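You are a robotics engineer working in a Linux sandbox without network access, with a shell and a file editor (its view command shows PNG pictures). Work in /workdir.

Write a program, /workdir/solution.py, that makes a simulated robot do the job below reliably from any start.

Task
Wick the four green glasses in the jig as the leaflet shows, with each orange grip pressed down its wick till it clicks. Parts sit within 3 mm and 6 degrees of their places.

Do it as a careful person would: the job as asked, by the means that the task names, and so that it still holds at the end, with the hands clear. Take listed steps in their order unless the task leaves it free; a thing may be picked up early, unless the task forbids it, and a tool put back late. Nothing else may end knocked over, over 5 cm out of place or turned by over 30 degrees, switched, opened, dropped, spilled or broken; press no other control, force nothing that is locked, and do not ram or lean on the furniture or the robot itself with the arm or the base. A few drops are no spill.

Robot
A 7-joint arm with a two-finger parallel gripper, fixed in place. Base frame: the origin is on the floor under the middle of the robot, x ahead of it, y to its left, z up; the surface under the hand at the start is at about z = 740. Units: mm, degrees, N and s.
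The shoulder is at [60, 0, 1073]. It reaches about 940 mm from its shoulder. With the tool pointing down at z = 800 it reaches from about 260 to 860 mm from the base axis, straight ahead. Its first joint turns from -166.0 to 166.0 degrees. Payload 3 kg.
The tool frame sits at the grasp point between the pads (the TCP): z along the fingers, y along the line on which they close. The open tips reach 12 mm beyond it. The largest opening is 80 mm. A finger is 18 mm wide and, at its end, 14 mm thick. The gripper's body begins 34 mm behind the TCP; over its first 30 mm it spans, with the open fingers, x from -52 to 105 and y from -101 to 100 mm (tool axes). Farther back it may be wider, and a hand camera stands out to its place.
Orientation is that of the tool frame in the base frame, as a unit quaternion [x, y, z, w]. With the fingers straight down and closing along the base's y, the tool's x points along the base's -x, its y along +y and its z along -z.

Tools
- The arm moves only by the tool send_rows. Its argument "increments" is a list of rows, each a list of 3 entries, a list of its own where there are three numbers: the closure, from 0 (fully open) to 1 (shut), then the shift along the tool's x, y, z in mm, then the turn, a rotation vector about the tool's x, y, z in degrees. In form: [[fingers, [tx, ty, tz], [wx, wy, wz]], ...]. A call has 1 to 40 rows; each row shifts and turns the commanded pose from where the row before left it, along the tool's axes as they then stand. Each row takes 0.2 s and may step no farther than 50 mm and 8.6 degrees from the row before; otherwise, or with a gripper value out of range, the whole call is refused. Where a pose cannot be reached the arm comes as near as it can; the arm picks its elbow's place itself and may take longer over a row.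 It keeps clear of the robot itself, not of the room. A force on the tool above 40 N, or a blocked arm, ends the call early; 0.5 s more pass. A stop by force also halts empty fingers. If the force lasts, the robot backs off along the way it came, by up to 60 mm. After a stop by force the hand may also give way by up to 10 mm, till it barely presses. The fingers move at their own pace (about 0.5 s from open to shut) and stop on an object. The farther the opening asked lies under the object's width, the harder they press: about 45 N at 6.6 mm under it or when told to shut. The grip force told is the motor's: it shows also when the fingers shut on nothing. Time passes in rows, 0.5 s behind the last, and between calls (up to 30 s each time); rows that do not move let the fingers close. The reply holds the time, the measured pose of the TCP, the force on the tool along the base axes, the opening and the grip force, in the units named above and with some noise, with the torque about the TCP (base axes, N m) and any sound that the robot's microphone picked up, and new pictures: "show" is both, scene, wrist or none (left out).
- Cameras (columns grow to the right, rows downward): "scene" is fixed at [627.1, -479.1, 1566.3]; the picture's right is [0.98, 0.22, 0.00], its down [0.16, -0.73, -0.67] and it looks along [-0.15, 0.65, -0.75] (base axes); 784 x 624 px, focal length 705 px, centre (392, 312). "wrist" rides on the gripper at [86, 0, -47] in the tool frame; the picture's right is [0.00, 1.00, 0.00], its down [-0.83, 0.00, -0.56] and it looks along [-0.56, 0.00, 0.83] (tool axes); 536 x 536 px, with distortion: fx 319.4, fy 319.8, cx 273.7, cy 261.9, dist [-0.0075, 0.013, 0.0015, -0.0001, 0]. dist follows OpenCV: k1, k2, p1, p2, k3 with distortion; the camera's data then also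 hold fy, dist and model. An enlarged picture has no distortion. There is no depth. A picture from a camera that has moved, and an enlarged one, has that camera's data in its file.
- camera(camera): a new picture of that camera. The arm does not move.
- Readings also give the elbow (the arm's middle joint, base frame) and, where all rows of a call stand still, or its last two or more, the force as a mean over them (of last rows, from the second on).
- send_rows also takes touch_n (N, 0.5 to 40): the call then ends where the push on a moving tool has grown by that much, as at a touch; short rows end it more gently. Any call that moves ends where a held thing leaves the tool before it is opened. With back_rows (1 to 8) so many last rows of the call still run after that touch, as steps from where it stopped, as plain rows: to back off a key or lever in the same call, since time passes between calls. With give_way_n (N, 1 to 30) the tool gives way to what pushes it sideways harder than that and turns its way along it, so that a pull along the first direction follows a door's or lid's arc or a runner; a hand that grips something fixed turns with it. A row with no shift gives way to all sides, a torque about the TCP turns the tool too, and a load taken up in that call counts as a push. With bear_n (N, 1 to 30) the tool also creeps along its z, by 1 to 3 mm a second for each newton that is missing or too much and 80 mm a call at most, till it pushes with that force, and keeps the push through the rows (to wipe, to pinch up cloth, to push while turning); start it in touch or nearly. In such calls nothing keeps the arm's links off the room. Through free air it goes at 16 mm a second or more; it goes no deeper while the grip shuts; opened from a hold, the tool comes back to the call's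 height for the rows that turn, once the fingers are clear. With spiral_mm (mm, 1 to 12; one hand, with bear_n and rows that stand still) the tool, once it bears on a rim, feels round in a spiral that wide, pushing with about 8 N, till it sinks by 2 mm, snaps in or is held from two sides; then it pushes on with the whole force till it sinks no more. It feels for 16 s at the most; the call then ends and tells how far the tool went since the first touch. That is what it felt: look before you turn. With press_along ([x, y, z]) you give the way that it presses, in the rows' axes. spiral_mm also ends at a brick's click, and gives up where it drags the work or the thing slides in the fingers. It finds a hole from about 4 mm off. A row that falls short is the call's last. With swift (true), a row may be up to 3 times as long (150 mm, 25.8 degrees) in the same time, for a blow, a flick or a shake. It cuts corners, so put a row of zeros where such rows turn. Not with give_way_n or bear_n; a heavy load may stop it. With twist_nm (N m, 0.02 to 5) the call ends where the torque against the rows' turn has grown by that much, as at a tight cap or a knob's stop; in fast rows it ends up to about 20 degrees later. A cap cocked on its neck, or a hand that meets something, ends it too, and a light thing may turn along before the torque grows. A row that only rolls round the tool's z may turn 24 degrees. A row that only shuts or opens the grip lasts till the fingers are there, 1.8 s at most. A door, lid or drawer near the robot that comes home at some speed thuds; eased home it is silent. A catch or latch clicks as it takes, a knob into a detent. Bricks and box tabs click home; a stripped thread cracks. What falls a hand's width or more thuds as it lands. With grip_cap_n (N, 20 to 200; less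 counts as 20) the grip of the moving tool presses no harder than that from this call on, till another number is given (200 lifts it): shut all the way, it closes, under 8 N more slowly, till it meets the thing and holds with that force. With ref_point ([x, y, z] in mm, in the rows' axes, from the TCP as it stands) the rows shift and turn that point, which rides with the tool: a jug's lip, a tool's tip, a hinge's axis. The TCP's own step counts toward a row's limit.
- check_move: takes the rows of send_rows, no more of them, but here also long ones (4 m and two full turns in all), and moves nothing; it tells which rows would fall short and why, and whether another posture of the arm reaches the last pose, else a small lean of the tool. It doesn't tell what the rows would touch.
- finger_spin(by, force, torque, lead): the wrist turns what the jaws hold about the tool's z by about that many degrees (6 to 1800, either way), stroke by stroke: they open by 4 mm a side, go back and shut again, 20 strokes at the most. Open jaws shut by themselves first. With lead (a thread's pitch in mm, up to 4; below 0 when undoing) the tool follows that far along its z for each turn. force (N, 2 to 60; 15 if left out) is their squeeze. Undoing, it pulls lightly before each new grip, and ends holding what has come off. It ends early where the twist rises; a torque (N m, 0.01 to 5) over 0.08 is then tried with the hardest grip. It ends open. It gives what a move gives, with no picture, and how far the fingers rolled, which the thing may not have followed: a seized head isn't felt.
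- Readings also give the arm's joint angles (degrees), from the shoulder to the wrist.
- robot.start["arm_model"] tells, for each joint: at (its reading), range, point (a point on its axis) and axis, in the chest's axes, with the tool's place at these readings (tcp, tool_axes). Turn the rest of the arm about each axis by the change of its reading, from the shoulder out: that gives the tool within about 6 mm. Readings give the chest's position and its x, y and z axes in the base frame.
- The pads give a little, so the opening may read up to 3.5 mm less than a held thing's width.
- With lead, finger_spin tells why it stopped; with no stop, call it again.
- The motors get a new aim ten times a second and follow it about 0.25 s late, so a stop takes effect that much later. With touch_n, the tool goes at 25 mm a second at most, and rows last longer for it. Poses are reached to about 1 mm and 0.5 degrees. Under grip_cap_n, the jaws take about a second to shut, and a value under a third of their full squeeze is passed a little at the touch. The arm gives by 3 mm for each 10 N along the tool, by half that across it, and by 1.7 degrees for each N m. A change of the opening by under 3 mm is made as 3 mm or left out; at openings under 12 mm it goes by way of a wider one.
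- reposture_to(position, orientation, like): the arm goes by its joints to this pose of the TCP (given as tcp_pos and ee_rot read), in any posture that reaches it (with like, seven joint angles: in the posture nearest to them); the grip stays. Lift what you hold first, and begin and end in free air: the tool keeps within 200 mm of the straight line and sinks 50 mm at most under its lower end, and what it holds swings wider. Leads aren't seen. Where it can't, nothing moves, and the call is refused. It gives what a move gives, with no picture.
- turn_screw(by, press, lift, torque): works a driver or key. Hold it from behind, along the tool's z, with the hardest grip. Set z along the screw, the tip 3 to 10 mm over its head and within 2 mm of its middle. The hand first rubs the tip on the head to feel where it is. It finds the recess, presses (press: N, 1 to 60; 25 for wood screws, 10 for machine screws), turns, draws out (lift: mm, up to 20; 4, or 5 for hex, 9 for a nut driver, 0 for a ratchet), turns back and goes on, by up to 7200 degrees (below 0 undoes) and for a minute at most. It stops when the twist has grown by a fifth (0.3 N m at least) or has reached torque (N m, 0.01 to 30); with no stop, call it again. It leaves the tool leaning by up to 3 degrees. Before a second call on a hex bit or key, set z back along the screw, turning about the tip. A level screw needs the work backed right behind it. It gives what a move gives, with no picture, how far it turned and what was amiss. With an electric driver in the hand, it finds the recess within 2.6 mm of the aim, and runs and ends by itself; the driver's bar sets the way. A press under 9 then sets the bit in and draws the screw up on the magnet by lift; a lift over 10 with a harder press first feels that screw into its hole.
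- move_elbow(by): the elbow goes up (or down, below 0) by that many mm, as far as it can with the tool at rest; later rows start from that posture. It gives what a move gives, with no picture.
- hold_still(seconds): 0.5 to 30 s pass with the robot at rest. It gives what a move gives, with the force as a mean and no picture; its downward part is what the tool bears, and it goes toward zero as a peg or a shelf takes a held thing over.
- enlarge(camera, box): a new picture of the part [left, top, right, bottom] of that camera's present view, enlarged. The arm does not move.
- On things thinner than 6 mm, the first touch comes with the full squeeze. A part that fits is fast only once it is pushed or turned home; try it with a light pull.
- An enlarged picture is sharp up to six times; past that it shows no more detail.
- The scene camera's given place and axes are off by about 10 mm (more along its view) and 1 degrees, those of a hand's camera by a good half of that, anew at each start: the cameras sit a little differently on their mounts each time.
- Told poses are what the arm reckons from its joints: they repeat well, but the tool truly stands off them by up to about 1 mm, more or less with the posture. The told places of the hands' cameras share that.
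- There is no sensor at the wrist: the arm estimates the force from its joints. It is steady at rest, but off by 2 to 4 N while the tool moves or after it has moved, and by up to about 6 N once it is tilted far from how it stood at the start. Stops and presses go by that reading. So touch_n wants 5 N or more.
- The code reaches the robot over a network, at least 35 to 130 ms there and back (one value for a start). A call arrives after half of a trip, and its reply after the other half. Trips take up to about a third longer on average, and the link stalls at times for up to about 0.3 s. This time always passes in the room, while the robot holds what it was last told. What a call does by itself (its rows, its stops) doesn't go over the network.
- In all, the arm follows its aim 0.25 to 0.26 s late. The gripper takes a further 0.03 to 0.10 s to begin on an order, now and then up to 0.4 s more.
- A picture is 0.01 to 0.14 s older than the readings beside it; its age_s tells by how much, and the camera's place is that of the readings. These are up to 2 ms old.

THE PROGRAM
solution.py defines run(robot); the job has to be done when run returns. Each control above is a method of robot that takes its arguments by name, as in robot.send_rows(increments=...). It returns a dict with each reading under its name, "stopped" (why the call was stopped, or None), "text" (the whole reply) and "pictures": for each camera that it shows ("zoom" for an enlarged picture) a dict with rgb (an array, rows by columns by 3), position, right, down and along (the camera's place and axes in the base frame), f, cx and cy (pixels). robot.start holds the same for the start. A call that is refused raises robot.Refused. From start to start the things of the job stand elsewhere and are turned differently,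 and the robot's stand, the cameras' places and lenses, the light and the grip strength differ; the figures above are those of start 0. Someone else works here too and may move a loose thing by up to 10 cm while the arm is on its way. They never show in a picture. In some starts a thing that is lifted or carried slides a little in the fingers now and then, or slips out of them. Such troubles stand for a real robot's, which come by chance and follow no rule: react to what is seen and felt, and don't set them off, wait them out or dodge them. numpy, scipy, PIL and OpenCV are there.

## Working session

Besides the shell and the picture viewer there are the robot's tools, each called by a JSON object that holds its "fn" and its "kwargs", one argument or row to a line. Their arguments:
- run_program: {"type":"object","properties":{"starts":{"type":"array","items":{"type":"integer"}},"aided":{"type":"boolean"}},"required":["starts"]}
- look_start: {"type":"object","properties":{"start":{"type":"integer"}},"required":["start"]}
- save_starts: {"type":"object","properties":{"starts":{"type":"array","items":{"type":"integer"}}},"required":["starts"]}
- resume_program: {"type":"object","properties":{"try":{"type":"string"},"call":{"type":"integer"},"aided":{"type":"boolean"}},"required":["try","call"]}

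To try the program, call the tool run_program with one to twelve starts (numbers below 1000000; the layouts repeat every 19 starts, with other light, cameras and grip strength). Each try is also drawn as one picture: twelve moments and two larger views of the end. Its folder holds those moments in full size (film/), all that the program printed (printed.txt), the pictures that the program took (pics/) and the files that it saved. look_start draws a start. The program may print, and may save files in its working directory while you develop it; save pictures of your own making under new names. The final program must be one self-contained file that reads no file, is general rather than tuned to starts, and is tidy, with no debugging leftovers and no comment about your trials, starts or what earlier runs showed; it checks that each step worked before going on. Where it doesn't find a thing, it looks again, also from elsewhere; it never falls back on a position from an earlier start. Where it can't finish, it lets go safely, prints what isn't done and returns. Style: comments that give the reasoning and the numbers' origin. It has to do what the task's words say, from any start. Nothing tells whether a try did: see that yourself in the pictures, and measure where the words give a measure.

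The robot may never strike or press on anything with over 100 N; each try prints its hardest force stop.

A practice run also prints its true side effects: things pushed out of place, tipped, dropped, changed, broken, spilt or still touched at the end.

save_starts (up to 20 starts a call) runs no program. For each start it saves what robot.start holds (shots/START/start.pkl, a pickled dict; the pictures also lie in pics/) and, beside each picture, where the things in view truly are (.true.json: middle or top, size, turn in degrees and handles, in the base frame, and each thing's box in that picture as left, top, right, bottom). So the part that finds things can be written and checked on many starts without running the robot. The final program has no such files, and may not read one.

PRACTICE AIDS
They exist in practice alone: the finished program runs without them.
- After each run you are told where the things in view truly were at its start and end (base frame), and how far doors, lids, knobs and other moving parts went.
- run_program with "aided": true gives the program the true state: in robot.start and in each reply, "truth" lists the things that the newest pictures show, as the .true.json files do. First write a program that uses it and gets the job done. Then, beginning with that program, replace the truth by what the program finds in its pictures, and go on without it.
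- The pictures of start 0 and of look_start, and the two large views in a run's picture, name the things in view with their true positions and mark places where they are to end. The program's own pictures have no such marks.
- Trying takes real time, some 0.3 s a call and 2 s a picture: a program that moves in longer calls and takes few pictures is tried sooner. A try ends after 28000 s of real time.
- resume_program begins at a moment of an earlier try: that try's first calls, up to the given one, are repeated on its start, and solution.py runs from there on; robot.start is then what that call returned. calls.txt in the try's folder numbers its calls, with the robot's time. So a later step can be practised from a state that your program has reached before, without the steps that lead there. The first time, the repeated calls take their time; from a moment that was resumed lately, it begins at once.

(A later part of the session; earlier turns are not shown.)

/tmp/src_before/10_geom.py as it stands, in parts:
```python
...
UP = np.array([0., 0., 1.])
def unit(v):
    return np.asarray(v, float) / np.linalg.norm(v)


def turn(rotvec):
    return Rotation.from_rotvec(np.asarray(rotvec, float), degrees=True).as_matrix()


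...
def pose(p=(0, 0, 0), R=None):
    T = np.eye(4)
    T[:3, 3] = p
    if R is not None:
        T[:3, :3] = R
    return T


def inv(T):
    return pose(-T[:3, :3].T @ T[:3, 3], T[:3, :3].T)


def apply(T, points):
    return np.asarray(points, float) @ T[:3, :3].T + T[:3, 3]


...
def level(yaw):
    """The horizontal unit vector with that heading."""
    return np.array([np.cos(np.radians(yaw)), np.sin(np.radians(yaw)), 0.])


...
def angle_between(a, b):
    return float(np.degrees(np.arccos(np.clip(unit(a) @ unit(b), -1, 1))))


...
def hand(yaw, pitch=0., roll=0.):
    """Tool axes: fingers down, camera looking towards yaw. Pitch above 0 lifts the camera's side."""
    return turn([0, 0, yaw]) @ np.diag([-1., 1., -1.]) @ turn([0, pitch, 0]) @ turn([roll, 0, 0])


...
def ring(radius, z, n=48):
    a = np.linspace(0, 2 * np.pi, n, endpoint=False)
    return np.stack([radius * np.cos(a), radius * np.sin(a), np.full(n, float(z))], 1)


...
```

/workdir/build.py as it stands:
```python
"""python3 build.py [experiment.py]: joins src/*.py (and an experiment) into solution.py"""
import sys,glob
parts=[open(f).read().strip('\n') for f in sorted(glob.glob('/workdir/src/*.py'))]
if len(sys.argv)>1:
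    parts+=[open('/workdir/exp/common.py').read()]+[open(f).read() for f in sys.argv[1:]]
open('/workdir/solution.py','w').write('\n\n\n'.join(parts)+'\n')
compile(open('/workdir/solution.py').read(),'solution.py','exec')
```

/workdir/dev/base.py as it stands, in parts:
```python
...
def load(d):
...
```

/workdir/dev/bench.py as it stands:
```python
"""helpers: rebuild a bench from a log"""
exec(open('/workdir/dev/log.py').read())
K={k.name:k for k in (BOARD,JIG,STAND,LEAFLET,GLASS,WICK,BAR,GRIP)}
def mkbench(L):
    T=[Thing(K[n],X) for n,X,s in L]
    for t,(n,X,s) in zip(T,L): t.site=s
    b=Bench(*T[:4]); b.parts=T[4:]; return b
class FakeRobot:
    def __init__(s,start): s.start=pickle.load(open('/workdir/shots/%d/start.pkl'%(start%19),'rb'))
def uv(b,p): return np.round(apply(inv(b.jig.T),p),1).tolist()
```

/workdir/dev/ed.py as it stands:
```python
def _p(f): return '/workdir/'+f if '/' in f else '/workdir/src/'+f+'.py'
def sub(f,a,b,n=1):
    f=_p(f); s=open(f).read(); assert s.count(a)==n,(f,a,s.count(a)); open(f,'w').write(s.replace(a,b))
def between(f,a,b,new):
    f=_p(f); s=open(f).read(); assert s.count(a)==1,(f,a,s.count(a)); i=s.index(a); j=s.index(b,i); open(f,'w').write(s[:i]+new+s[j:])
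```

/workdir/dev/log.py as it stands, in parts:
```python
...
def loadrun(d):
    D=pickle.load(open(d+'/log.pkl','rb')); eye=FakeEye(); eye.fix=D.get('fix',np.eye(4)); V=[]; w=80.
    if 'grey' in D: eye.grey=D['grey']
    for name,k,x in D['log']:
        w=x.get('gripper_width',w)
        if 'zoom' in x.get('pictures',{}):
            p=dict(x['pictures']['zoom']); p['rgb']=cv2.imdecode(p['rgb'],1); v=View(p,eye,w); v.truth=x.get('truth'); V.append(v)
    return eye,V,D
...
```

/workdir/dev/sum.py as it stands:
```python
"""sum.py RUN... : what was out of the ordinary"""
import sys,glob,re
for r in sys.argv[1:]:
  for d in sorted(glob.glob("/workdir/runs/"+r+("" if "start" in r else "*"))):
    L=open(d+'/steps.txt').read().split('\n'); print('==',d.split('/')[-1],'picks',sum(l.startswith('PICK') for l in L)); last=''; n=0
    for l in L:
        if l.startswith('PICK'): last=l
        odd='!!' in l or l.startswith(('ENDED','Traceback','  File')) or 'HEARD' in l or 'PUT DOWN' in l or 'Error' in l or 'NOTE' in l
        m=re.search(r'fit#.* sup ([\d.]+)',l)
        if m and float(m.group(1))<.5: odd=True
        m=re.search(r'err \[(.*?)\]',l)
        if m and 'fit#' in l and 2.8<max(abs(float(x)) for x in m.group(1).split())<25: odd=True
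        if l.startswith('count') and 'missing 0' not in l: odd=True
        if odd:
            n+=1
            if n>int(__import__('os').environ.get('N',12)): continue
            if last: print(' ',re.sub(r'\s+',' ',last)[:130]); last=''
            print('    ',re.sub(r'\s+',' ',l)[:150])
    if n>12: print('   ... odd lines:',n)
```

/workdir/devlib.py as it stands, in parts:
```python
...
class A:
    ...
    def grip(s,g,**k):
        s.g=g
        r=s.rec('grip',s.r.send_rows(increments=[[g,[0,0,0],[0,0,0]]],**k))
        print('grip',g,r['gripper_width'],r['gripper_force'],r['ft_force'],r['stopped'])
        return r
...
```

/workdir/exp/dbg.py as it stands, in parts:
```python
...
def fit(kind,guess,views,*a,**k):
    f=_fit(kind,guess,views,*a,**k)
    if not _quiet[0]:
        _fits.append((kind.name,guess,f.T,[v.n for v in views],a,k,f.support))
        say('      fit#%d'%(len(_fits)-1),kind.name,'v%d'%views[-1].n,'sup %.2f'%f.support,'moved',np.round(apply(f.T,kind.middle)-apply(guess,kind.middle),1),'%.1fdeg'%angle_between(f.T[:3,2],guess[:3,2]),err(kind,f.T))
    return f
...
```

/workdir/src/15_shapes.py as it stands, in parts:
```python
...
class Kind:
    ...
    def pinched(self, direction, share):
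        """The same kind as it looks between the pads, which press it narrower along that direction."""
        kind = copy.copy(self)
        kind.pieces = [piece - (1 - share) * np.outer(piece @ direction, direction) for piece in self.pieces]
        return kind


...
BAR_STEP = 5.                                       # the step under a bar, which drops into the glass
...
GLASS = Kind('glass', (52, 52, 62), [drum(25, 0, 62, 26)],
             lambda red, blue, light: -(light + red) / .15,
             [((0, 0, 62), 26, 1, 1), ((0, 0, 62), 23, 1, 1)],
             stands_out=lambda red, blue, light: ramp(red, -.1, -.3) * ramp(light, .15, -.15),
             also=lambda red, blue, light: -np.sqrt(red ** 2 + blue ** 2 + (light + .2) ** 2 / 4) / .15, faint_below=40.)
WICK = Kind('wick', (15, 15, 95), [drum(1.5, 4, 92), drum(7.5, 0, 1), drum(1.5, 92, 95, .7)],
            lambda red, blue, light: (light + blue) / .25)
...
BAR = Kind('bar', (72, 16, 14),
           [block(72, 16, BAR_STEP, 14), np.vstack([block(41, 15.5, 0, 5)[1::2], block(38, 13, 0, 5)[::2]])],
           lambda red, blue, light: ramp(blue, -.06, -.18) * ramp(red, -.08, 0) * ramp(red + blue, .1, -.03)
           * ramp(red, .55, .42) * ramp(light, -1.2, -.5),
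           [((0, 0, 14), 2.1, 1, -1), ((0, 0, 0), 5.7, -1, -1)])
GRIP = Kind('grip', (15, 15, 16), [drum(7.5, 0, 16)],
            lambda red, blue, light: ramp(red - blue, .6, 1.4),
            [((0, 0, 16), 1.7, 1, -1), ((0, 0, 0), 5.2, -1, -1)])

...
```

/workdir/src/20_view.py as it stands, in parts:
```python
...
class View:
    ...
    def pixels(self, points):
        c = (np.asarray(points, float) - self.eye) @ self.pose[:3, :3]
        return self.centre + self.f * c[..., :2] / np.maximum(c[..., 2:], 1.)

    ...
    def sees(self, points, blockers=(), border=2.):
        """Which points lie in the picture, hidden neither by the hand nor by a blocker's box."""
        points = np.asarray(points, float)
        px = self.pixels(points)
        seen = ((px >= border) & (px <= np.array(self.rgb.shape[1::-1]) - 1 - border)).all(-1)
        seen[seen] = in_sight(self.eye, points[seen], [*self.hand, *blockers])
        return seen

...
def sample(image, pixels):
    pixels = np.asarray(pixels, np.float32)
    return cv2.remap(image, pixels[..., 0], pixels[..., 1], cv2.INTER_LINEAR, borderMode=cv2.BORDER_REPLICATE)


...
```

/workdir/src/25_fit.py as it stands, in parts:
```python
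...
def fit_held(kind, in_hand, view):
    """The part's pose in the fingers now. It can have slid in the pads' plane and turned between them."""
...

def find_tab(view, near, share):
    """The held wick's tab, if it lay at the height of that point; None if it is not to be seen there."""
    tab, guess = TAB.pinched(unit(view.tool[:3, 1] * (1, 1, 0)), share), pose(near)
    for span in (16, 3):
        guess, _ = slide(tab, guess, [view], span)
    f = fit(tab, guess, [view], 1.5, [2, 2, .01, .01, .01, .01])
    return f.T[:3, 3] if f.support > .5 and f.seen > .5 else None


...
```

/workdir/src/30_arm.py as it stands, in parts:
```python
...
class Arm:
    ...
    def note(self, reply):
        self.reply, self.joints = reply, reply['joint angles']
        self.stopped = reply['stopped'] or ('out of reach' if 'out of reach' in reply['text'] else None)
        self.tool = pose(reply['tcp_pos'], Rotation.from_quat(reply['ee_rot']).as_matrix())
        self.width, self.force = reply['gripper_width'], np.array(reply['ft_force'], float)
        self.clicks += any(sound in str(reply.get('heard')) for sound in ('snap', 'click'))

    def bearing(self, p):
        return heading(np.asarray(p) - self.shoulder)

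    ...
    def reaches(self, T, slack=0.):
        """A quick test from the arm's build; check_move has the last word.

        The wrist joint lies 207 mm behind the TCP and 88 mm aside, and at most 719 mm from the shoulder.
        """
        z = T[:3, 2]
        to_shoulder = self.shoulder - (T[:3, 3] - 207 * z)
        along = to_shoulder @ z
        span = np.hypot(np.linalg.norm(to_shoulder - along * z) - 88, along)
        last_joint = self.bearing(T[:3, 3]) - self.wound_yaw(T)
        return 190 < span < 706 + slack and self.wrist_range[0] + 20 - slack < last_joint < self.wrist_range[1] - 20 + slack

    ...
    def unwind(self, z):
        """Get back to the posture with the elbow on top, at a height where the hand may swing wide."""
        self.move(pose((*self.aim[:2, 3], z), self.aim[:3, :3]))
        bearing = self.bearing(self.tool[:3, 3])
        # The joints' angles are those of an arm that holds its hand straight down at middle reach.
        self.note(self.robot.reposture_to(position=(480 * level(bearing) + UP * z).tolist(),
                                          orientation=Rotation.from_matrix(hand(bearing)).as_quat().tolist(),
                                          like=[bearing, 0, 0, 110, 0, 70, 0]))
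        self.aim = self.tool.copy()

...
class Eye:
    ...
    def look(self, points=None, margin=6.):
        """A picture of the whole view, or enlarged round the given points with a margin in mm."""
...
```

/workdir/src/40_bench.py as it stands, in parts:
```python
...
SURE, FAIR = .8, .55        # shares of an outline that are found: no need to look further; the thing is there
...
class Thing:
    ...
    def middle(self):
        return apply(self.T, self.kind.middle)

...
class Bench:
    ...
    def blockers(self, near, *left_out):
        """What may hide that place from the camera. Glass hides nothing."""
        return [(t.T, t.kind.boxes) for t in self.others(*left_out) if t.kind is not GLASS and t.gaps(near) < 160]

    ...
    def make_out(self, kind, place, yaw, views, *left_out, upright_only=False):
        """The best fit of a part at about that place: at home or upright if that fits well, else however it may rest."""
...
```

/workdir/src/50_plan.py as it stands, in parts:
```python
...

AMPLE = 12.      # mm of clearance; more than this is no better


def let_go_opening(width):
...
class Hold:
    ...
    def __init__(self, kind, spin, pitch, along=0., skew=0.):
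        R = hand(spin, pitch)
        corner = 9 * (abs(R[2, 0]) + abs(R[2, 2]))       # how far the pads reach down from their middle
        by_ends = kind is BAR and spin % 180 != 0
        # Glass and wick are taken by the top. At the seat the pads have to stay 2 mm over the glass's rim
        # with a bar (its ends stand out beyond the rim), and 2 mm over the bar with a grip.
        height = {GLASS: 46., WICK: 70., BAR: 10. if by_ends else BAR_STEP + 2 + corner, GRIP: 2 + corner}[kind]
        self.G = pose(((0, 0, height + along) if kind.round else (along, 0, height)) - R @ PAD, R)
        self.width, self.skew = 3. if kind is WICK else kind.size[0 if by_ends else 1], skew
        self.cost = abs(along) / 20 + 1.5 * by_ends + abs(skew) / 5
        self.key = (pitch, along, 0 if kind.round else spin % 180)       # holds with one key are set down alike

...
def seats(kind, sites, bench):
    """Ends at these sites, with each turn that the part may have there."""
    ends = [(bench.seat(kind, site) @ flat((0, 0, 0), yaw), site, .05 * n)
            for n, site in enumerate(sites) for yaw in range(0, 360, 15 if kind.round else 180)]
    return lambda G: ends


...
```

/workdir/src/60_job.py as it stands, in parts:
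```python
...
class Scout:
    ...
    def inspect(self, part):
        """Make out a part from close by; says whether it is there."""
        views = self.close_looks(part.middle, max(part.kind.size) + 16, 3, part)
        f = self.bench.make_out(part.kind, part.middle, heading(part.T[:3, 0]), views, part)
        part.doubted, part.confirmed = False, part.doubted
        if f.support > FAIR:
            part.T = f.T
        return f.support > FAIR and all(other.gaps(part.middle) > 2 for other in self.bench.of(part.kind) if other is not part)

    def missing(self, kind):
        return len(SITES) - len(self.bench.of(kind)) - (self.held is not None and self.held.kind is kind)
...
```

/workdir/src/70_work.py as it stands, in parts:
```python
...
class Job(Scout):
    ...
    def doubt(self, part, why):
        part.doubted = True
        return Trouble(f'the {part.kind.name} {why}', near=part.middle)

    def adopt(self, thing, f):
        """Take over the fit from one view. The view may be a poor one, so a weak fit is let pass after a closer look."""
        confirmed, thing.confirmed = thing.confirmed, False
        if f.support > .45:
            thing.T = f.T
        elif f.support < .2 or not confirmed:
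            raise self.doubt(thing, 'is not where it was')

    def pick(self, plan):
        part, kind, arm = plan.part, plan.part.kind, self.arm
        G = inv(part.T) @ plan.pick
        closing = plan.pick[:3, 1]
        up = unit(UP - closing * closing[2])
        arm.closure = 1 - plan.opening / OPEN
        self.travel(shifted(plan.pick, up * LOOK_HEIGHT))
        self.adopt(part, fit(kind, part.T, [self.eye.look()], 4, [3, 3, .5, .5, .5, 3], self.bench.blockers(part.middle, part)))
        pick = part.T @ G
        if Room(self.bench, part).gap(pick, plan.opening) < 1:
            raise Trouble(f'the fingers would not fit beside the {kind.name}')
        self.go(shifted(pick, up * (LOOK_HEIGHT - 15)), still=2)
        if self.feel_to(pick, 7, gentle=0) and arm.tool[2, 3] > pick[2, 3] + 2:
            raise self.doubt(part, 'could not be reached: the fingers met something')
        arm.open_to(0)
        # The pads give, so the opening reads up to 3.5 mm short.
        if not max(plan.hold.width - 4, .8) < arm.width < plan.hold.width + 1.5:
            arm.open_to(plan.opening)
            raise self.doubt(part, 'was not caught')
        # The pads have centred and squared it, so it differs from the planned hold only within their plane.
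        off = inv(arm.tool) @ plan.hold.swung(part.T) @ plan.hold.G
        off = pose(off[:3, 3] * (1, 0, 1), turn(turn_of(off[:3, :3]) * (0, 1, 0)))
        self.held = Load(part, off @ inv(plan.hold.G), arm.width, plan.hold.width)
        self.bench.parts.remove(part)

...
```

```bash
cd /workdir; cat dev/show.py; grep -n "inspect\|count grip" runs/023_start1/steps.txt | cut -c1-200 | head -20
```

```text
"""show.py RUN fit# ... | vN : overlays of logged fits / plain views"""
exec(open('/workdir/dev/log.py').read())
KINDS={k.name:k for k in (BOARD,JIG,STAND,LEAFLET,GLASS,WICK,BAR,GRIP)}
def rundir(x): return x if '/' in x else sorted(glob.glob('/workdir/runs/'+x+'*'))[-1]
if __name__=='__main__':
    eye,V,D=loadrun(rundir(sys.argv[1])); ims=[]; size=int(os.environ.get('S',400))
    for a in sys.argv[2:]:
        if a[0]=='v': im=cv2.resize(V[int(a[1:])].rgb[:,:,::-1].copy(),(size,size),interpolation=cv2.INTER_AREA); cv2.putText(im,a,(2,14),0,.5,(0,255,255)); ims.append(im); continue
        name,guess,T,vs,aa,kk,sup=D['fits'][int(a)]
        for n in vs:
            im=draw(KINDS[name],T,V[n],size); cv2.putText(im,'#%s v%d %.2f'%(a,n,sup),(2,14),0,.5,(0,255,255)); ims.append(im)
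    mont(ims,'/tmp/m.png',min(len(ims),1800//size),size)
2:   inspect True glass [-352, 85, 783.5] v12 sup 0.76 [0.79 0.76 0.74] err [-0.2 -0.7  0.5] tilt 0.3/0
3:   inspect True glass [-258, -170, 783.6] v15 sup 0.80 [0.79 0.79 0.83] err [-0.7  0.   0.6] tilt 0.3/0
4:   inspect True glass [-309, -11, 783.6] v18 sup 0.80 [0.77 0.78 0.85] err [ 0.3 -1.   0.6] tilt 0.4/0
8:   inspect True grip [269, 141, 747.7] v21 sup 0.80 [0.72 0.89 0.81] err [-0.  -0.   0.7] tilt 90.0/90
9:count grip missing 0 [([209, 83, 760.7], 0, None), ([-86, -123, 761.1], 0, None), ([-40, -124, 761.1], 0, None), ([269, 141, 747.7], 90, None)]
130:   inspect False grip [271, 137, 760.8] v86 sup 0.02 [0.   0.07 0.  ] err [-60.1 -22.4  12.8] tilt 0.0/90
131:   inspect False grip [-87, -118, 760.8] v89 sup 0.00 [0. 0. 0.] err [-117.2  -50.3  -84.2] tilt 0.0/0
132:   inspect False grip [-86, -123, 760.8] v92 sup 0.00 [0. 0. 0.] err [-119.2  -54.8  -84.2] tilt 0.0/0
133:   inspect True grip [297, 196, 748.0] v95 sup 0.75 [0.44 0.84 0.98] err [-0.4  0.8 -0. ] tilt 89.9/90
134:count grip missing 0 [([-122, 1, 845.8], 0, 0), ([42, 0, 845.8], 0, 2), ([-40, 0, 845.6], 0, 1), ([297, 196, 748.0], 90, None)]
140:   inspect True grip [-283, 75, 759.7] v99 sup 0.87 [0.82 1.   0.78] err [-0.1 -0.8  0.7] tilt 90.0/90
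163:   inspect True grip [-341, -62, 760.7] v111 sup 0.83 [0.9  0.89 0.71] err [-0.1 -0.7  0.7] tilt 0.1/180
185:   inspect True grip [-336, -106, 760.9] v118 sup 0.80 [0.84 0.84 0.73] err [ 0.3 -0.8  0.9] tilt 0.0/180
206:cpu {'travel': 9, 'look': 5, 'calibrate': 5, 'set_up': 17, 'make_out': 17, 'way': 10, 'inspect': 19, 'count_in': 24, 'best_plan': 51, 'pick': 3, 'fit_held': 3, 'see_held': 3, 'check_seat': 3, 'put
```

```bash
cd /workdir; grep -n "held fit" runs/022_start6/steps.txt | grep bar | cut -c1-150; S=440 python3 dev/show.py 023_start13 29 30 40 41; cp /tmp/m.png /tmp/m1.png;  S=440 python3 dev/show.py 023_start1 v97 v98 v99 v109 v110 v111 v116 v117
```

```text
71:      held fit#29 bar v53 sup 0.95 slid [0.2 0.4 0.7] 0.1deg err [ 0.2 -0.8 -1.1] tilt 0.2/0
79:      held fit#34 bar v56 sup 0.81 slid [-0.4  0.4  5.8] 1.6deg err [-0.8  0.4 -0.2] tilt 1.5/2
82:      held fit#35 bar v57 sup 0.80 slid [-0.2  0.1  0.2] 0.2deg err [-0.5  0.3  0.2] tilt 0.2/1
90:      held fit#40 bar v60 sup 0.99 slid [1.8 0.5 2.2] 5.0deg err [-0.4 -0.5  0.3] tilt 5.1/5
93:      held fit#41 bar v61 sup 0.97 slid [0.  0.1 0.1] 0.1deg err [-1.2 -0.5 -0.1] tilt 0.2/1
101:      held fit#46 bar v64 sup 0.84 slid [0.3 0.5 0.7] 0.2deg err [-0.3 -0.4 -0.5] tilt 0.3/1Traceback (most recent call last):
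  File "/workdir/dev/show.py", line 8, in <module>
    if a[0]=='v': im=cv2.resize(V[int(a[1:])].rgb[:,:,::-1].copy(),(size,size),interpolation=cv2.INTER_AREA); cv2.putText(im,a,(2,14),0,.5,(0,255,255)); ims.append(im); continue
                                ~^^^^^^^^^^^^
IndexError: list index out of range
```

View /tmp/m1.png

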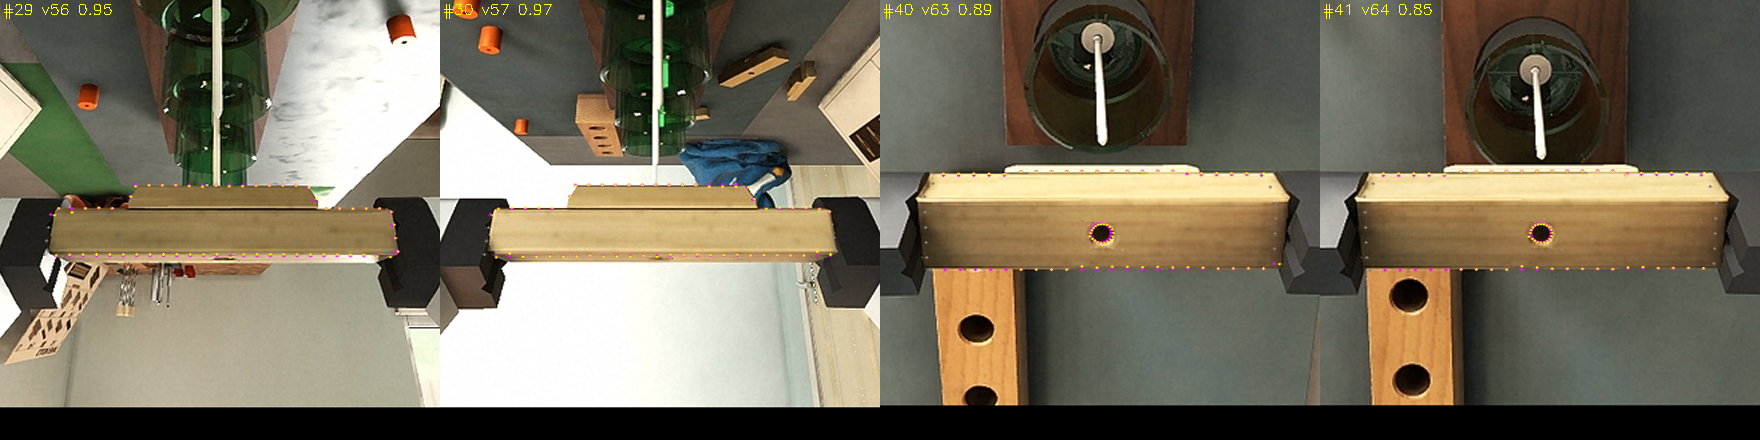

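View /tmp/m.png

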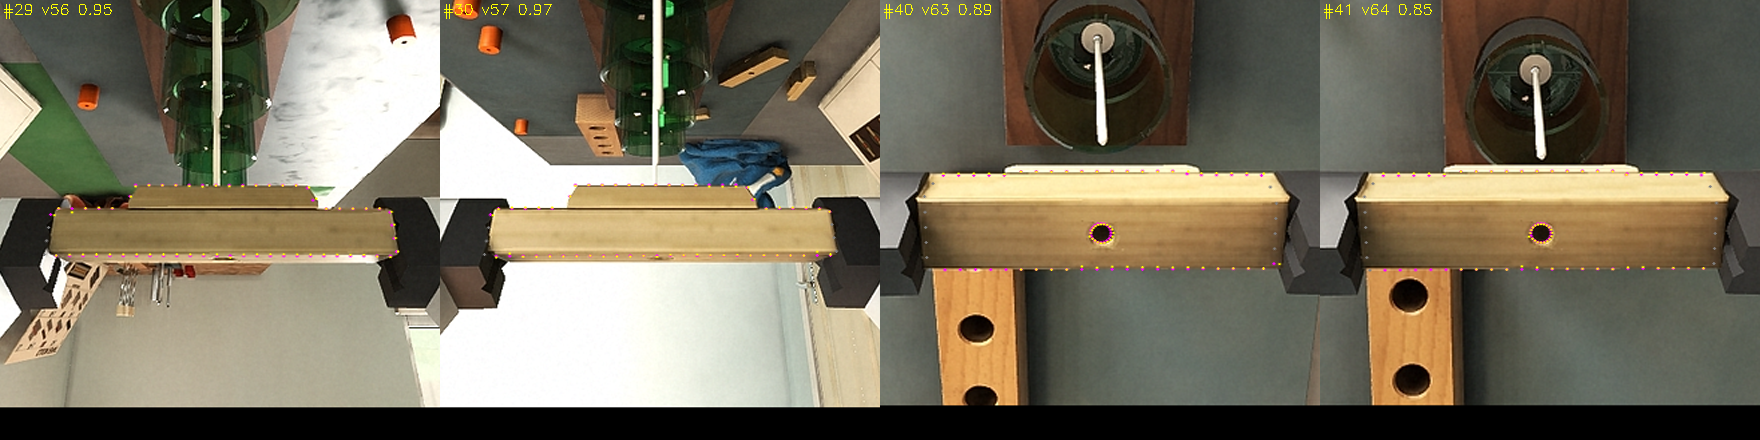

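```bash
cd /workdir; sed -i "s#^def rundir.*#def rundir(x): return x if '/' in x else '/workdir/runs/'+x if 'start' in x else sorted(glob.glob('/workdir/runs/'+x+'*'))[-1]#" dev/show.py; S=300 python3 dev/show.py 023_start1 v19 v20 v21 v93 v94 v95 v97 v98 v99 v109 v110 v111; sed -n 134,204p runs/023_start1/steps.txt | grep -v "unwind\|fit#.*bar" | cut -c1-170
```

```text
count grip missing 0 [([-122, 1, 845.8], 0, 0), ([42, 0, 845.8], 0, 2), ([-40, 0, 845.6], 0, 1), ([297, 196, 748.0], 90, None)]
PICK grip [297, 196, 748.0] tilt 89 hand [57, -23, 0] key [-112.5    0.     0. ] open 23.0 site None [60, -22, 0] skew 0.0 cost 53.1 call 383
      fit#61 grip v96 sup 0.84 moved [ 0.1  0.1 -0.2] 0.3deg err [-0.2  0.9 -0.3] tilt 90.0/90
   width 12.7 28.9
   PUT DOWN [-277, 68, 760.3] tilt 90
   touch 7 above goal 2.4 F [ 0.9 -0.4  0.4]  
   inspect True grip [-283, 75, 759.7] v99 sup 0.87 [0.82 1.   0.78] err [-0.1 -0.8  0.7] tilt 90.0/90
PICK grip [-283, 75, 759.7] tilt 89 hand [60, -22, 0] key [67.5  0.   0. ] open 31.0 site 3 [-148, 68, 0] skew 0.0 cost 16.0 call 403
      fit#62 grip v100 sup 0.84 moved [-0.1  0.3 -0.1] 0.1deg err [-0.2 -0.4  0.5] tilt 89.9/90
   width 12.6 29.2
  !! go a move was cut short (out of reach) | t 814.9 tcp [-18, 18, 903.5] w 12.6
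LOOK ROUND [-18, 18, 903.5] v101 call 413
   REPLAN site 3 [-148, 68, 0] call 421
  !! go a move was cut short (out of reach) | t 851.2 tcp [122, -8, 928.6] w 12.6
LOOK ROUND [122, -8, 928.6] v105 call 425
   REPLAN site 3 [-148, 68, 0] call 442
  !! go a move was cut short (out of reach) | t 890.8 tcp [122, -8, 934.0] w 12.6
   REPLAN site None [120, 45, 0] call 458
   PUT DOWN [-342, -63, 755.7] tilt 22
   touch 7 above goal 2.7 F [-1.6  1.5  1.1]  
   inspect True grip [-341, -62, 760.7] v111 sup 0.83 [0.9  0.89 0.71] err [-0.1 -0.7  0.7] tilt 0.1/180
PICK grip [-341, -62, 760.7] tilt 0 hand [87, -8, 0] key [-7.5  0.   0. ] open 31.0 site 3 [30, -8, 0] skew 0.0 cost 5.0 call 473
      fit#63 grip v112 sup 0.93 moved [ 0.1  0.3 -0.1] 0.1deg err [ 0.  -0.4  0.6] tilt 0.1/180
   width 13.0 29.6
      held fit#64 grip v113 sup 0.93 slid [-4.1  0.1  2.4] 10.4deg err [ 2.7  1.5 -1.2] tilt 10.2/180
  !! see_held the grip has slid in the fingers | t 967.5 tcp [124, -1, 903.1] w 13.0
   REPLAN site 3 [30, 3, 0] call 481
      held fit#65 grip v114 sup 0.83 slid [0.2 0.1 0. ] 0.2deg err [ 2.8  1.5 -1.2] tilt 0.1/170
   touch 7 above goal 32.6 F [-0.1 -0.3  1.9]  
   touch 7 above goal 32.5 F [ 1.  -2.8  2.3]  
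   touch 10 above goal 32.3 F [ 0.2 -1.4  3.5]  
  !! put_in the grip would not go in | t 980.6 tcp [124, -3, 889.7] w 13.0
   REPLAN site 3 [30, 3, 0] call 492
      held fit#67 grip v115 sup 0.80 slid [ 0.1  0.  -0.1] 0.2deg err [ 2.6  1.7 -1.8] tilt 0.1/170
   touch 7 above goal 33.1 F [ 0.8  0.4 -0.4]  
   touch 7 above goal 32.8 F [ 0.2 -0.2  1.2]  
   touch 10 above goal 32.8 F [-0.3 -1.6  1.7]  
  !! put_in the grip would not go in | t 993.3 tcp [124, -2, 889.8] w 13.0
   REPLAN site None [90, 0, 0] call 503
   PUT DOWN [-339, -104, 753.2] tilt 2
   inspect True grip [-336, -106, 760.9] v118 sup 0.80 [0.84 0.84 0.73] err [ 0.3 -0.8  0.9] tilt 0.0/180
PICK grip [-336, -106, 760.9] tilt 0 hand [79, 0, 0] key [0. 0. 0.] open 31.0 site 3 [19, 0, 0] skew 0.0 cost 5.0 call 516
      fit#69 grip v119 sup 0.94 moved [ 0.4  0.4 -0.1] 0.1deg err [ 0.7 -0.4  0.7] tilt 0.1/180
   width 13.3 28.9
      held fit#70 grip v120 sup 0.84 slid [-0.5  0.6  0.5] 0.0deg err [0.8 1.2 0.2] tilt 0.2/180
   touch 7 above goal 3.9 F [ 1.8 -0.5 -0.4]  
   touch 12 above goal 13.9 F [ 2.2 -1.4  0.4]  
   touch 18 above goal 13.9 F [ 2.8 -0.5  1.3]  
   touch 25 above goal 11.6 F [ 0.4 -1.5  1.9]  
   touch 32 above goal 13.9 F [-1.4 -1.6  5.8]  
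      fit#72 grip v121 sup 0.99 moved [2.9 0.1 0.1] 0.0deg err [0.2 0.4 1. ] tilt 0.1/180
PICK grip [125, 2, 846.0] tilt 0 hand [21, 0, 0] key [0. 0. 0.] open 31.0 site 3 [21, 0, 0] skew 0.0 cost 9.6 call 532
      fit#73 grip v122 sup 0.97 moved [-0.2 -0.  -0. ] 0.0deg err [0.  0.3 0.9] tilt 0.1/180
   width 14.3 28.8
   touch 12 above goal 14.0 F [ 0.6  0.8 -2.2]  
   touch 18 above goal 13.9 F [ 0.2  0.2 -1.4]  
   touch 25 above goal 11.4 F [-0.6 -0.9  1.8]  
   touch 32 above goal 14.2 F [ 0.  -0.5  2.1]  
      fit#74 grip v123 sup 0.97 moved [0.5 0.1 0.1] 0.0deg err [-0.4 -0.5  1. ] tilt 0.1/180
```

View /tmp/m.png

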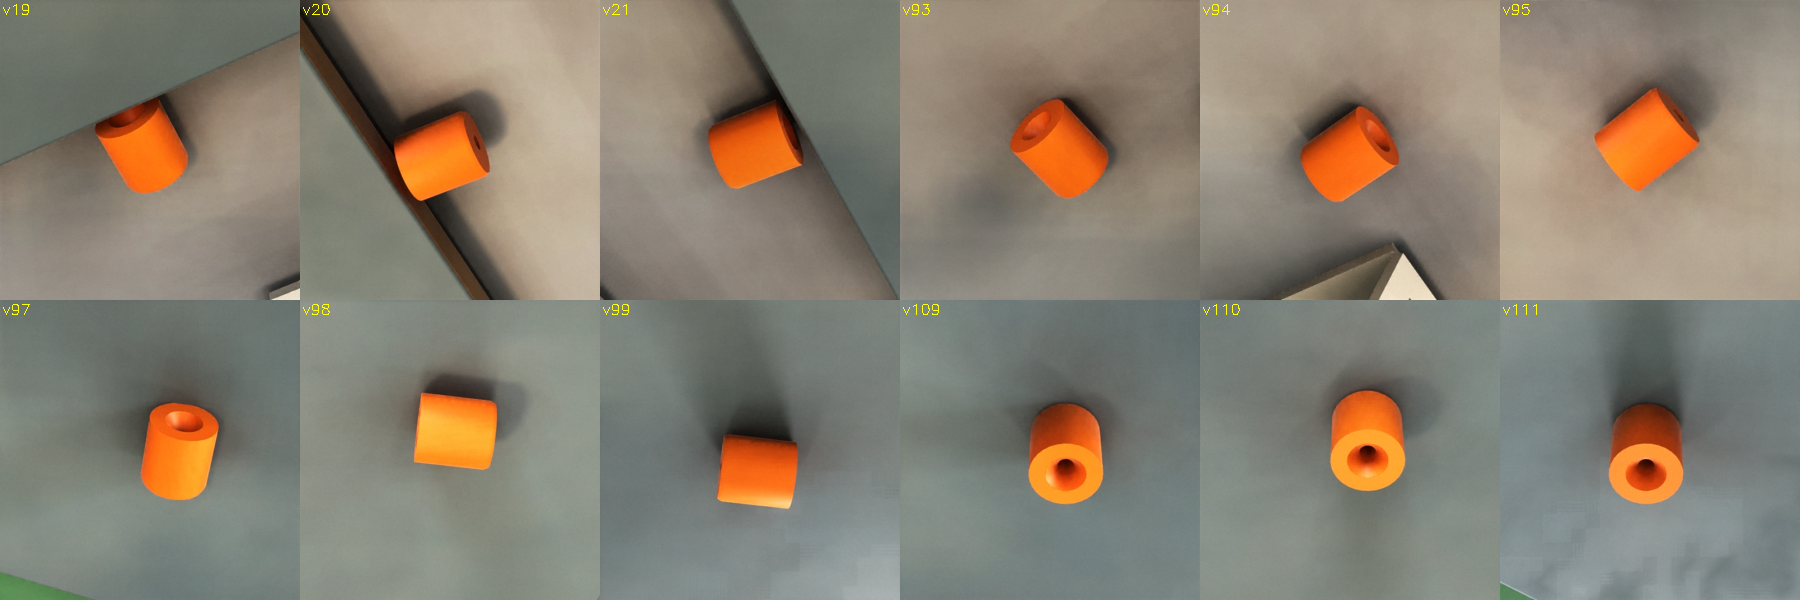

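```bash
cd /workdir; sed -n 410,460p runs/023_start1/calls.txt | cut -c1-150 | grep -v enlarge | head -40; cat > /tmp/a.py <<'E'
exec(open('/workdir/dev/bench.py').read())
eye,V,D=loadrun('/workdir/runs/023_start1')
for i,(n,k,x) in enumerate(D['log']):
    if n in('reposture_to',) or (x.get('stopped') and 'touch' not in str(k.keys())): print(i,n,x.get('joint angles'),x.get('text','')[:300].replace('\n',' '))
def uneven(T,v):
    px=[v.pixels(apply(T,ring(r,16,24))) for r in (3.1,6.)]
    a,b=(sample(v.smooth,p[None])[0] for p in px)
    return np.median(np.linalg.norm(a-b,axis=1)/np.linalg.norm(b,axis=1))
flip=pose(GRIP.middle,turn([180,0,0]))@pose(-GRIP.middle)
b=mkbench(D['bench'])
for vs in ([19,20,21],[93,94,95],[97,98,99],[109,110,111],[112],[119]):
    views=[V[i] for i in vs]; t=min((t for t in views[-1].truth if 'grip' in t['name']),key=lambda t:np.linalg.norm(views[-1].pixels(t['centre'])-views[-1].rgb.shape[0]/2))
    f=b.make_out(GRIP,np.array(t['centre']),0,views)
    print(vs,t['tilt'],round(f.support,2),[(round(float(T[:3,2]@unit(v.eye-T[:3,3])),2),round(float(uneven(T,v)),3)) for v in views for T in (f.T,f.T@flip) if T[:3,2]@unit(v.eye-T[:3,3])>0])
    if vs[0]==109:
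        for r in (3.6,4,4.4,4.8,5.2):
            GRIP.mouths[1]=((0,0,0),r,-1,-1); print(r,round(fit(GRIP,f.T@flip,views,1,[1]*6).support,2),end='; ')
        print()
for n,g,T,vs,a,k,s in D['fits']:
    if n=='grip' and s>.6 and len(a)==3: print(vs,round(float(uneven(T,V[vs[0]])),3),end=' ')
E
python3 /tmp/a.py
```

```text
410 814.9 s send_rows
411 815.9 s send_rows
412 817.9 s send_rows
413 823.3 s reposture_to
414 826.2 s send_rows
416 830.7 s send_rows
418 835.1 s send_rows
420 841.4 s send_rows
422 851.2 s send_rows
423 852.1 s send_rows
424 854.0 s send_rows
425 858.6 s reposture_to
426 862.8 s send_rows
427 863.7 s move_elbow
428 864.6 s move_elbow
429 865.5 s move_elbow
431 869.5 s send_rows
433 872.7 s send_rows
434 873.6 s move_elbow
435 874.5 s move_elbow
436 875.4 s move_elbow
438 879.0 s send_rows
439 879.9 s move_elbow
440 880.8 s move_elbow
441 881.7 s move_elbow
443 890.8 s send_rows
444 891.8 s send_rows
445 893.6 s send_rows
446 894.7 s send_rows
447 895.7 s send_rows
448 896.8 s send_rows
449 897.9 s send_rows
450 899.0 s send_rows
451 900.0 s send_rows
452 901.1 s send_rows
453 902.1 s send_rows
454 903.2 s send_rows
455 904.2 s send_rows
456 905.3 s send_rows
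457 906.3 s send_rows
412 reposture_to [39.6, -21.0, 6.5, 134.6, 2.6, 66.3, 3.1] t: 823.3 tcp_pos: [359.2, 318.3, 1111.2] ee_rot: [-0.354, 0.935, 0.001, -0.001] ft_force: [0.7, -0.1, -1.3] torque: [0.01, 0.15, 0.07] gripper_width: 12.6 gripper_force: 29.1 joint angles: [39.6, -21.0, 6.5, 134.6, 2.6, 66.3, 3.1] elbow: [26.0, -16.1, 1396.9] chest position: [0.1, -0.0, 1073.1] ches
424 reposture_to [15.4, -23.4, 11.5, 136.5, 4.9, 66.5, -0.7] t: 858.6 tcp_pos: [435.3, 201.4, 1110.6] ee_rot: [-0.215, 0.977, -0.001, 0.0] ft_force: [-1.5, -2.5, 0.1] torque: [0.23, -0.21, 0.05] gripper_width: 12.6 gripper_force: 28.8 joint angles: [15.4, -23.4, 11.5, 136.5, 4.9, 66.5, -0.7] elbow: [6.1, 1.9, 1395.3] chest position: [0.1, -0.0, 1073.1] chest 
457 reposture_to [14.8, -23.4, 12.2, 136.5, 5.3, 66.6, -1.1] t: 914.5 tcp_pos: [435.1, 202.4, 1110.6] ee_rot: [-0.217, 0.976, 0.0, 0.0] ft_force: [-0.3, 1.4, -0.2] torque: [-0.13, -0.03, -0.08] gripper_width: 12.6 gripper_force: 29.2 joint angles: [14.8, -23.4, 12.2, 136.5, 5.3, 66.6, -1.1] elbow: [5.9, 4.0, 1394.9] chest position: [0.1, -0.0, 1073.1] chest a
[19, 20, 21] 90 0.79 [(0.53, 0.237), (0.28, 0.072), (0.26, 0.525)]
[93, 94, 95] 90 0.75 [(0.46, 0.108), (0.38, 0.279), (0.24, 0.071)]
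[97, 98, 99] 90 0.87 [(0.58, 0.288), (0.11, 0.114), (0.12, 0.132)]
[109, 110, 111] 180 0.83 [(0.84, 0.247), (0.85, 0.283), (0.84, 0.366)]
3.6 0.85; 4 0.88; 4.4 0.86; 4.8 0.77; 5.2 0.75; 
[112] 180 0.94 [(0.79, 0.345)]
[119] 180 0.93 [(0.84, 0.373)]
[70] 0.021 [72] 0.06 [73] 0.015 [75] 0.058 [76] 0.017 [78] 0.052 [96] 0.062 [100] 0.41 [112] 0.34 [119] 0.372 [121] 0.49 [122] 0.469 [123] 0.449 
```

```bash
cd /workdir; sed -n 124,133p runs/023_start1/steps.txt | cut -c1-170; grep -n "PICK grip" runs/023_start1/steps.txt | cut -c1-80 | head -4; S=300 python3 dev/show.py 023_start1 v80 v81 v82 v83 v84 v87
```

```text
   touch 12 above goal 12.6 F [ 0.1 -0.1  0.1] snap 
      fit#59 grip v78 sup 0.82 moved [-1.5 -1.3 -0.2] 0.0deg err [-0.2  0.2  0.6] tilt 0.1/0
PICK grip [270, 141, 747.7] tilt 90 hand [43, 0, 0] key [-90.   0.   0.] open 31.0 site None [60, 0, 0] skew 0.0 cost 45.0 call 321
      fit#60 grip v79 sup 0.04 moved [-0.6 -0.2 -0. ] 0.1deg err [-58.6 -19.2  -0.3] tilt 90.0/90
  !! pick the grip is not where it was | t 619.6 tcp [271, 143, 807.8] w 31.1
LOOK ROUND [270, 141, 747.7] v80 call 326
   inspect False grip [271, 137, 760.8] v86 sup 0.02 [0.   0.07 0.  ] err [-60.1 -22.4  12.8] tilt 0.0/90
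   inspect False grip [-87, -118, 760.8] v89 sup 0.00 [0. 0. 0.] err [-117.2  -50.3  -84.2] tilt 0.0/0
   inspect False grip [-86, -123, 760.8] v92 sup 0.00 [0. 0. 0.] err [-119.2  -54.8  -84.2] tilt 0.0/0
   inspect True grip [297, 196, 748.0] v95 sup 0.75 [0.44 0.84 0.98] err [-0.4  0.8 -0. ] tilt 89.9/90
102:PICK grip [209, 84, 760.7] tilt 0 hand [36, 0, 0] key [0. 0. 0.] open 31.0 s
110:PICK grip [-86, -122, 761.1] tilt 0 hand [77, 0, 0] key [0. 0. 0.] open 31.0
118:PICK grip [-40, -123, 761.1] tilt 0 hand [50, 0, 0] key [0. 0. 0.] open 31.0
126:PICK grip [270, 141, 747.7] tilt 90 hand [43, 0, 0] key [-90.   0.   0.] ope
```

View /tmp/m.png

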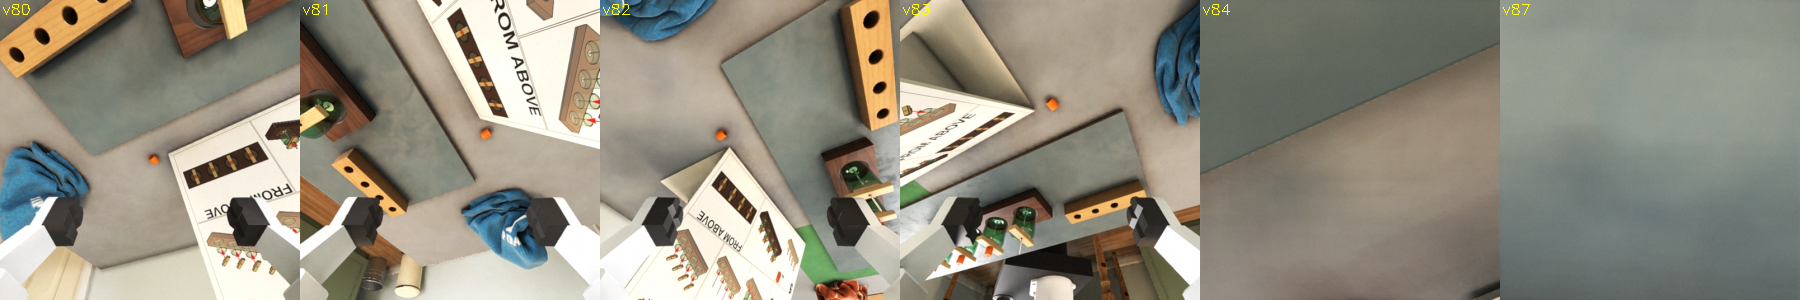

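```bash
cd /workdir; cat > /tmp/e.py <<'E'
exec(open('/workdir/dev/ed.py').read())
sub('15_shapes','((0, 0, 0), 5.2, -1, -1)])','((0, 0, 0), 4.1, -1, -1)])')
sub('15_shapes','''        kind = copy.copy(self)
''','''        kind = copy.copy(self)
        kind.also = self.also or (lambda red, blue, light: light / .3)         # so close, a lit face washes out to white
''')
sub('25_fit','def find_tab(','''def wrong_way_round(T, views):
    """Whether a grip with that pose shows its countersink at the top, or its plain face below.

    3 mm from the axis a plain face has the colour of its rim within 7 %; the countersink differs by 24 % and more.
    """
    vote = 0.
    for view, (z, side) in itertools.product(views, ((GRIP.size[2], 1), (0, -1))):
        facing = side * T[:3, 2] @ unit(view.eye - T[:3, 3])
        rings = apply(T, [ring(3.1, z, 24), ring(6, z, 24)])
        if facing > .2 and view.sees(rings).all():
            inner, outer = sample(view.smooth, view.pixels(rings))
            uneven = np.median(np.linalg.norm(inner - outer, axis=1) / np.linalg.norm(outer, axis=1))
            vote += side * facing * np.log(uneven / .13 + .01)
    return vote > 0


def find_tab(''')
sub('60_job','''        if f.support > FAIR:
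            part.T = f.T
        return''','''        if f.support > FAIR:
            part.T = f.T
            if part.kind is GRIP and part.site is None and wrong_way_round(f.T, views):
                part.T = f.T @ pose(2 * GRIP.middle, turn([180, 0, 0]))
        return''')
sub('70_work','''        self.adopt(part, fit(kind, part.T, [self.eye.look()], 4, [3, 3, .5, .5, .5, 3], self.bench.blockers(part.middle, part)))
''','''        views, looked_at = [self.eye.look()], part.confirmed
        self.adopt(part, fit(kind, part.T, views, 4, [3, 3, .5, .5, .5, 3], self.bench.blockers(part.middle, part)))
        if kind is GRIP and part.site is None and not looked_at and wrong_way_round(part.T, views):
            raise self.doubt(part, 'seems to be the wrong way round')
''')
sub('50_plan','''        # with a bar (its ends stand out beyond the rim), and 2 mm over the bar with a grip.
        height = {GLASS: 46., WICK: 70., BAR: 10. if by_ends else BAR_STEP + 2 + corner, GRIP: 2 + corner}[kind]
''','''        # with a bar, and 2 mm over the bar with a grip; these two are taken by the middle to be turned over.
        height = {GLASS: 46., WICK: 70., BAR: BAR_STEP + 2 + corner, GRIP: 2 + corner}[kind]
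        if kind in (BAR, GRIP) and angle_between(R[:, 2], -UP) > SEAT_LEAN:
            height = kind.middle[2]
''')
sub('50_plan','''AMPLE = 12.      # mm of clearance; more than this is no better
''','''AMPLE = 12.         # mm of clearance; more than this is no better
SEAT_LEAN = 31.     # degrees; a hand that leans more at a seat has a poor view of it
''')
sub('50_plan','    return lambda G: ends','    return lambda G: ends if angle_between(G[:3, 2], -UP) < SEAT_LEAN else []')
sub('30_arm','''        The wrist joint lies 207 mm behind the TCP and 88 mm aside, and at most 719 mm from the shoulder.
''','''        The wrist joint lies 207 mm behind the TCP and 88 mm aside, and at most 719 mm from the shoulder.
        Fingers that point far outward come into line with the forearm, where the wrist flips over.
''')
sub('30_arm','''        return 190 < span < 706 + slack and self.wrist_range[0] + 20 - slack < last_joint < self.wrist_range[1] - 20 + slack''',
'''        return (190 < span < 706 + slack and z @ level(self.bearing(T[:3, 3])) < np.sin(np.radians(33 + slack))
                and self.wrist_range[0] + 20 - slack < last_joint < self.wrist_range[1] - 20 + slack)''')
E
python3 /tmp/e.py; cat > dev/heldre.py <<'E'
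"""heldre.py RUN... : redo the in-hand fits of bars and grips, and compare with the truth"""
exec(open('/workdir/dev/bench.py').read())
for r in sys.argv[1:]:
  for d in sorted(glob.glob('/workdir/runs/'+r+('' if 'start' in r else '*'))):
    eye,V,D=loadrun(d)
    for i,(n,g,T,vs,a,k,s) in enumerate(D['fits']):
        if n in('bar','grip') and len(a)==2 and V[vs[0]].truth:
            v=V[vs[0]]; H=inv(v.tool)@g; kind=K[n]; w=2*(v.hand[0][1][0,0,1]+.7); full=72 if w>50 else kind.size[1]
            f=fit_held(kind.pinched(H[1,:3],(1+w/full)/2),H,v); m=apply(f.T,kind.middle)
            C=[t for t in v.truth if t['name'].endswith(n)]; t=min(C,key=lambda t:np.linalg.norm(t['centre']-m))
            e=m-t['centre']; tl=angle_between(f.T[:3,2],UP)
            if np.linalg.norm(e)<30 and (np.linalg.norm(e)>3 or abs(tl-t['tilt'])>2.5 or np.linalg.norm(f.T-T)>1 or f.support<.7): print(d[-11:],i,n,'sup %.2f (%.2f)'%(f.support,s),'err',e.round(1),'was',(apply(T,kind.middle)-t['centre']).round(1),'tilt %.1f/%s'%(tl,t['tilt']))
E
python3 dev/heldre.py 023_start13 023_start0 022_start6 023_start2 023_start3 023_start4 022_start9
```

```text
023_start13 29 bar sup 0.92 (0.95) err [-0.2  1.  -1. ] was [ 0.3  0.5 -1.8] tilt 0.1/0
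023_start13 30 bar sup 0.93 (0.97) err [-1.   0.9 -1.5] was [-1.   0.9 -1.5] tilt 0.1/7
023_start13 40 bar sup 0.91 (0.89) err [-0.5  0.7 -2. ] was [ 2.  -1.7 -5.7] tilt 0.3/0
023_start13 41 bar sup 0.89 (0.85) err [ 2.6 -1.4 -5.6] was [ 2.6 -1.4 -5.6] tilt 0.2/6
/023_start0 44 bar sup 0.86 (0.91) err [ 0.   0.6 -0.9] was [-0.8 -0.5  0.7] tilt 0.1/0
/022_start6 40 bar sup 0.99 (0.99) err [-1.3 -1.3  0.8] was [-0.4 -0.5  0.3] tilt 5.5/5
/023_start2 34 bar sup 0.91 (0.89) err [ 0.8 -1.  -0.9] was [-1.1  0.7 -1.9] tilt 0.3/0
```

```bash
cd /workdir; cat >> dev/sum.py <<'E'
    import pickle,numpy as np
    D=pickle.load(open(d+'/log.pkl','rb')); TT=[x['truth'] for n,k,x in D['log'] if x.get('truth') and 'pictures' in x and x['pictures']][-4:]
    jig=[t for T in TT for t in T if 'jig' in t['name']]
    if jig:
        j=jig[-1]; a=np.radians(j['yaw']); res=[]; worst=0
        for kind,z in (('glass',31),('wick',54.5),('bar',64),('grip',79)):
            for u in (-123,-41,41,123):
                p=np.array(j['centre'])+[u*np.cos(a),u*np.sin(a),z]; C=[t for T in TT for t in T if t['name'].endswith(kind)]
                t=min(C,key=lambda t:np.linalg.norm(t['centre']-p)); e=np.linalg.norm(t['centre']-p); yaw=abs((t['yaw']-j['yaw'])%180-90) if kind=='bar' else 0
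                worst=max(worst,e)
                if e>3 or t['tilt']>4 or yaw>5: res.append((kind,u,round(e,1),t['tilt'],yaw))
        print('   VERDICT','ok' if not res else res,'worst %.1f'%worst,open(d+'/printed.txt').read()[:200].replace('\n',' '))
E
python3 dev/sum.py 023 | grep "==\|VERD"; python3 build.py exp/dbg.py
```

```text
== 023_start0 picks 16
   VERDICT [('grip', -41, np.float64(80.6), 0, 0)] worst 80.6 
== 023_start1 picks 21
   VERDICT [('grip', -123, np.float64(82.0), 0, 0), ('grip', 123, np.float64(2.2), 180, 0)] worst 82.0 Not done: pocket 4 has a grip that did not click. 
== 023_start13 picks 18
   VERDICT [('grip', 41, np.float64(80.6), 0, 0)] worst 80.6 
== 023_start2 picks 16
   VERDICT [('grip', 123, np.float64(81.3), 0, 0)] worst 81.3 
== 023_start3 picks 16
   VERDICT [('grip', -41, np.float64(81.3), 0, 0)] worst 81.3 
== 023_start4 picks 16
   VERDICT [('grip', -123, np.float64(80.6), 0, 0)] worst 80.6 
```

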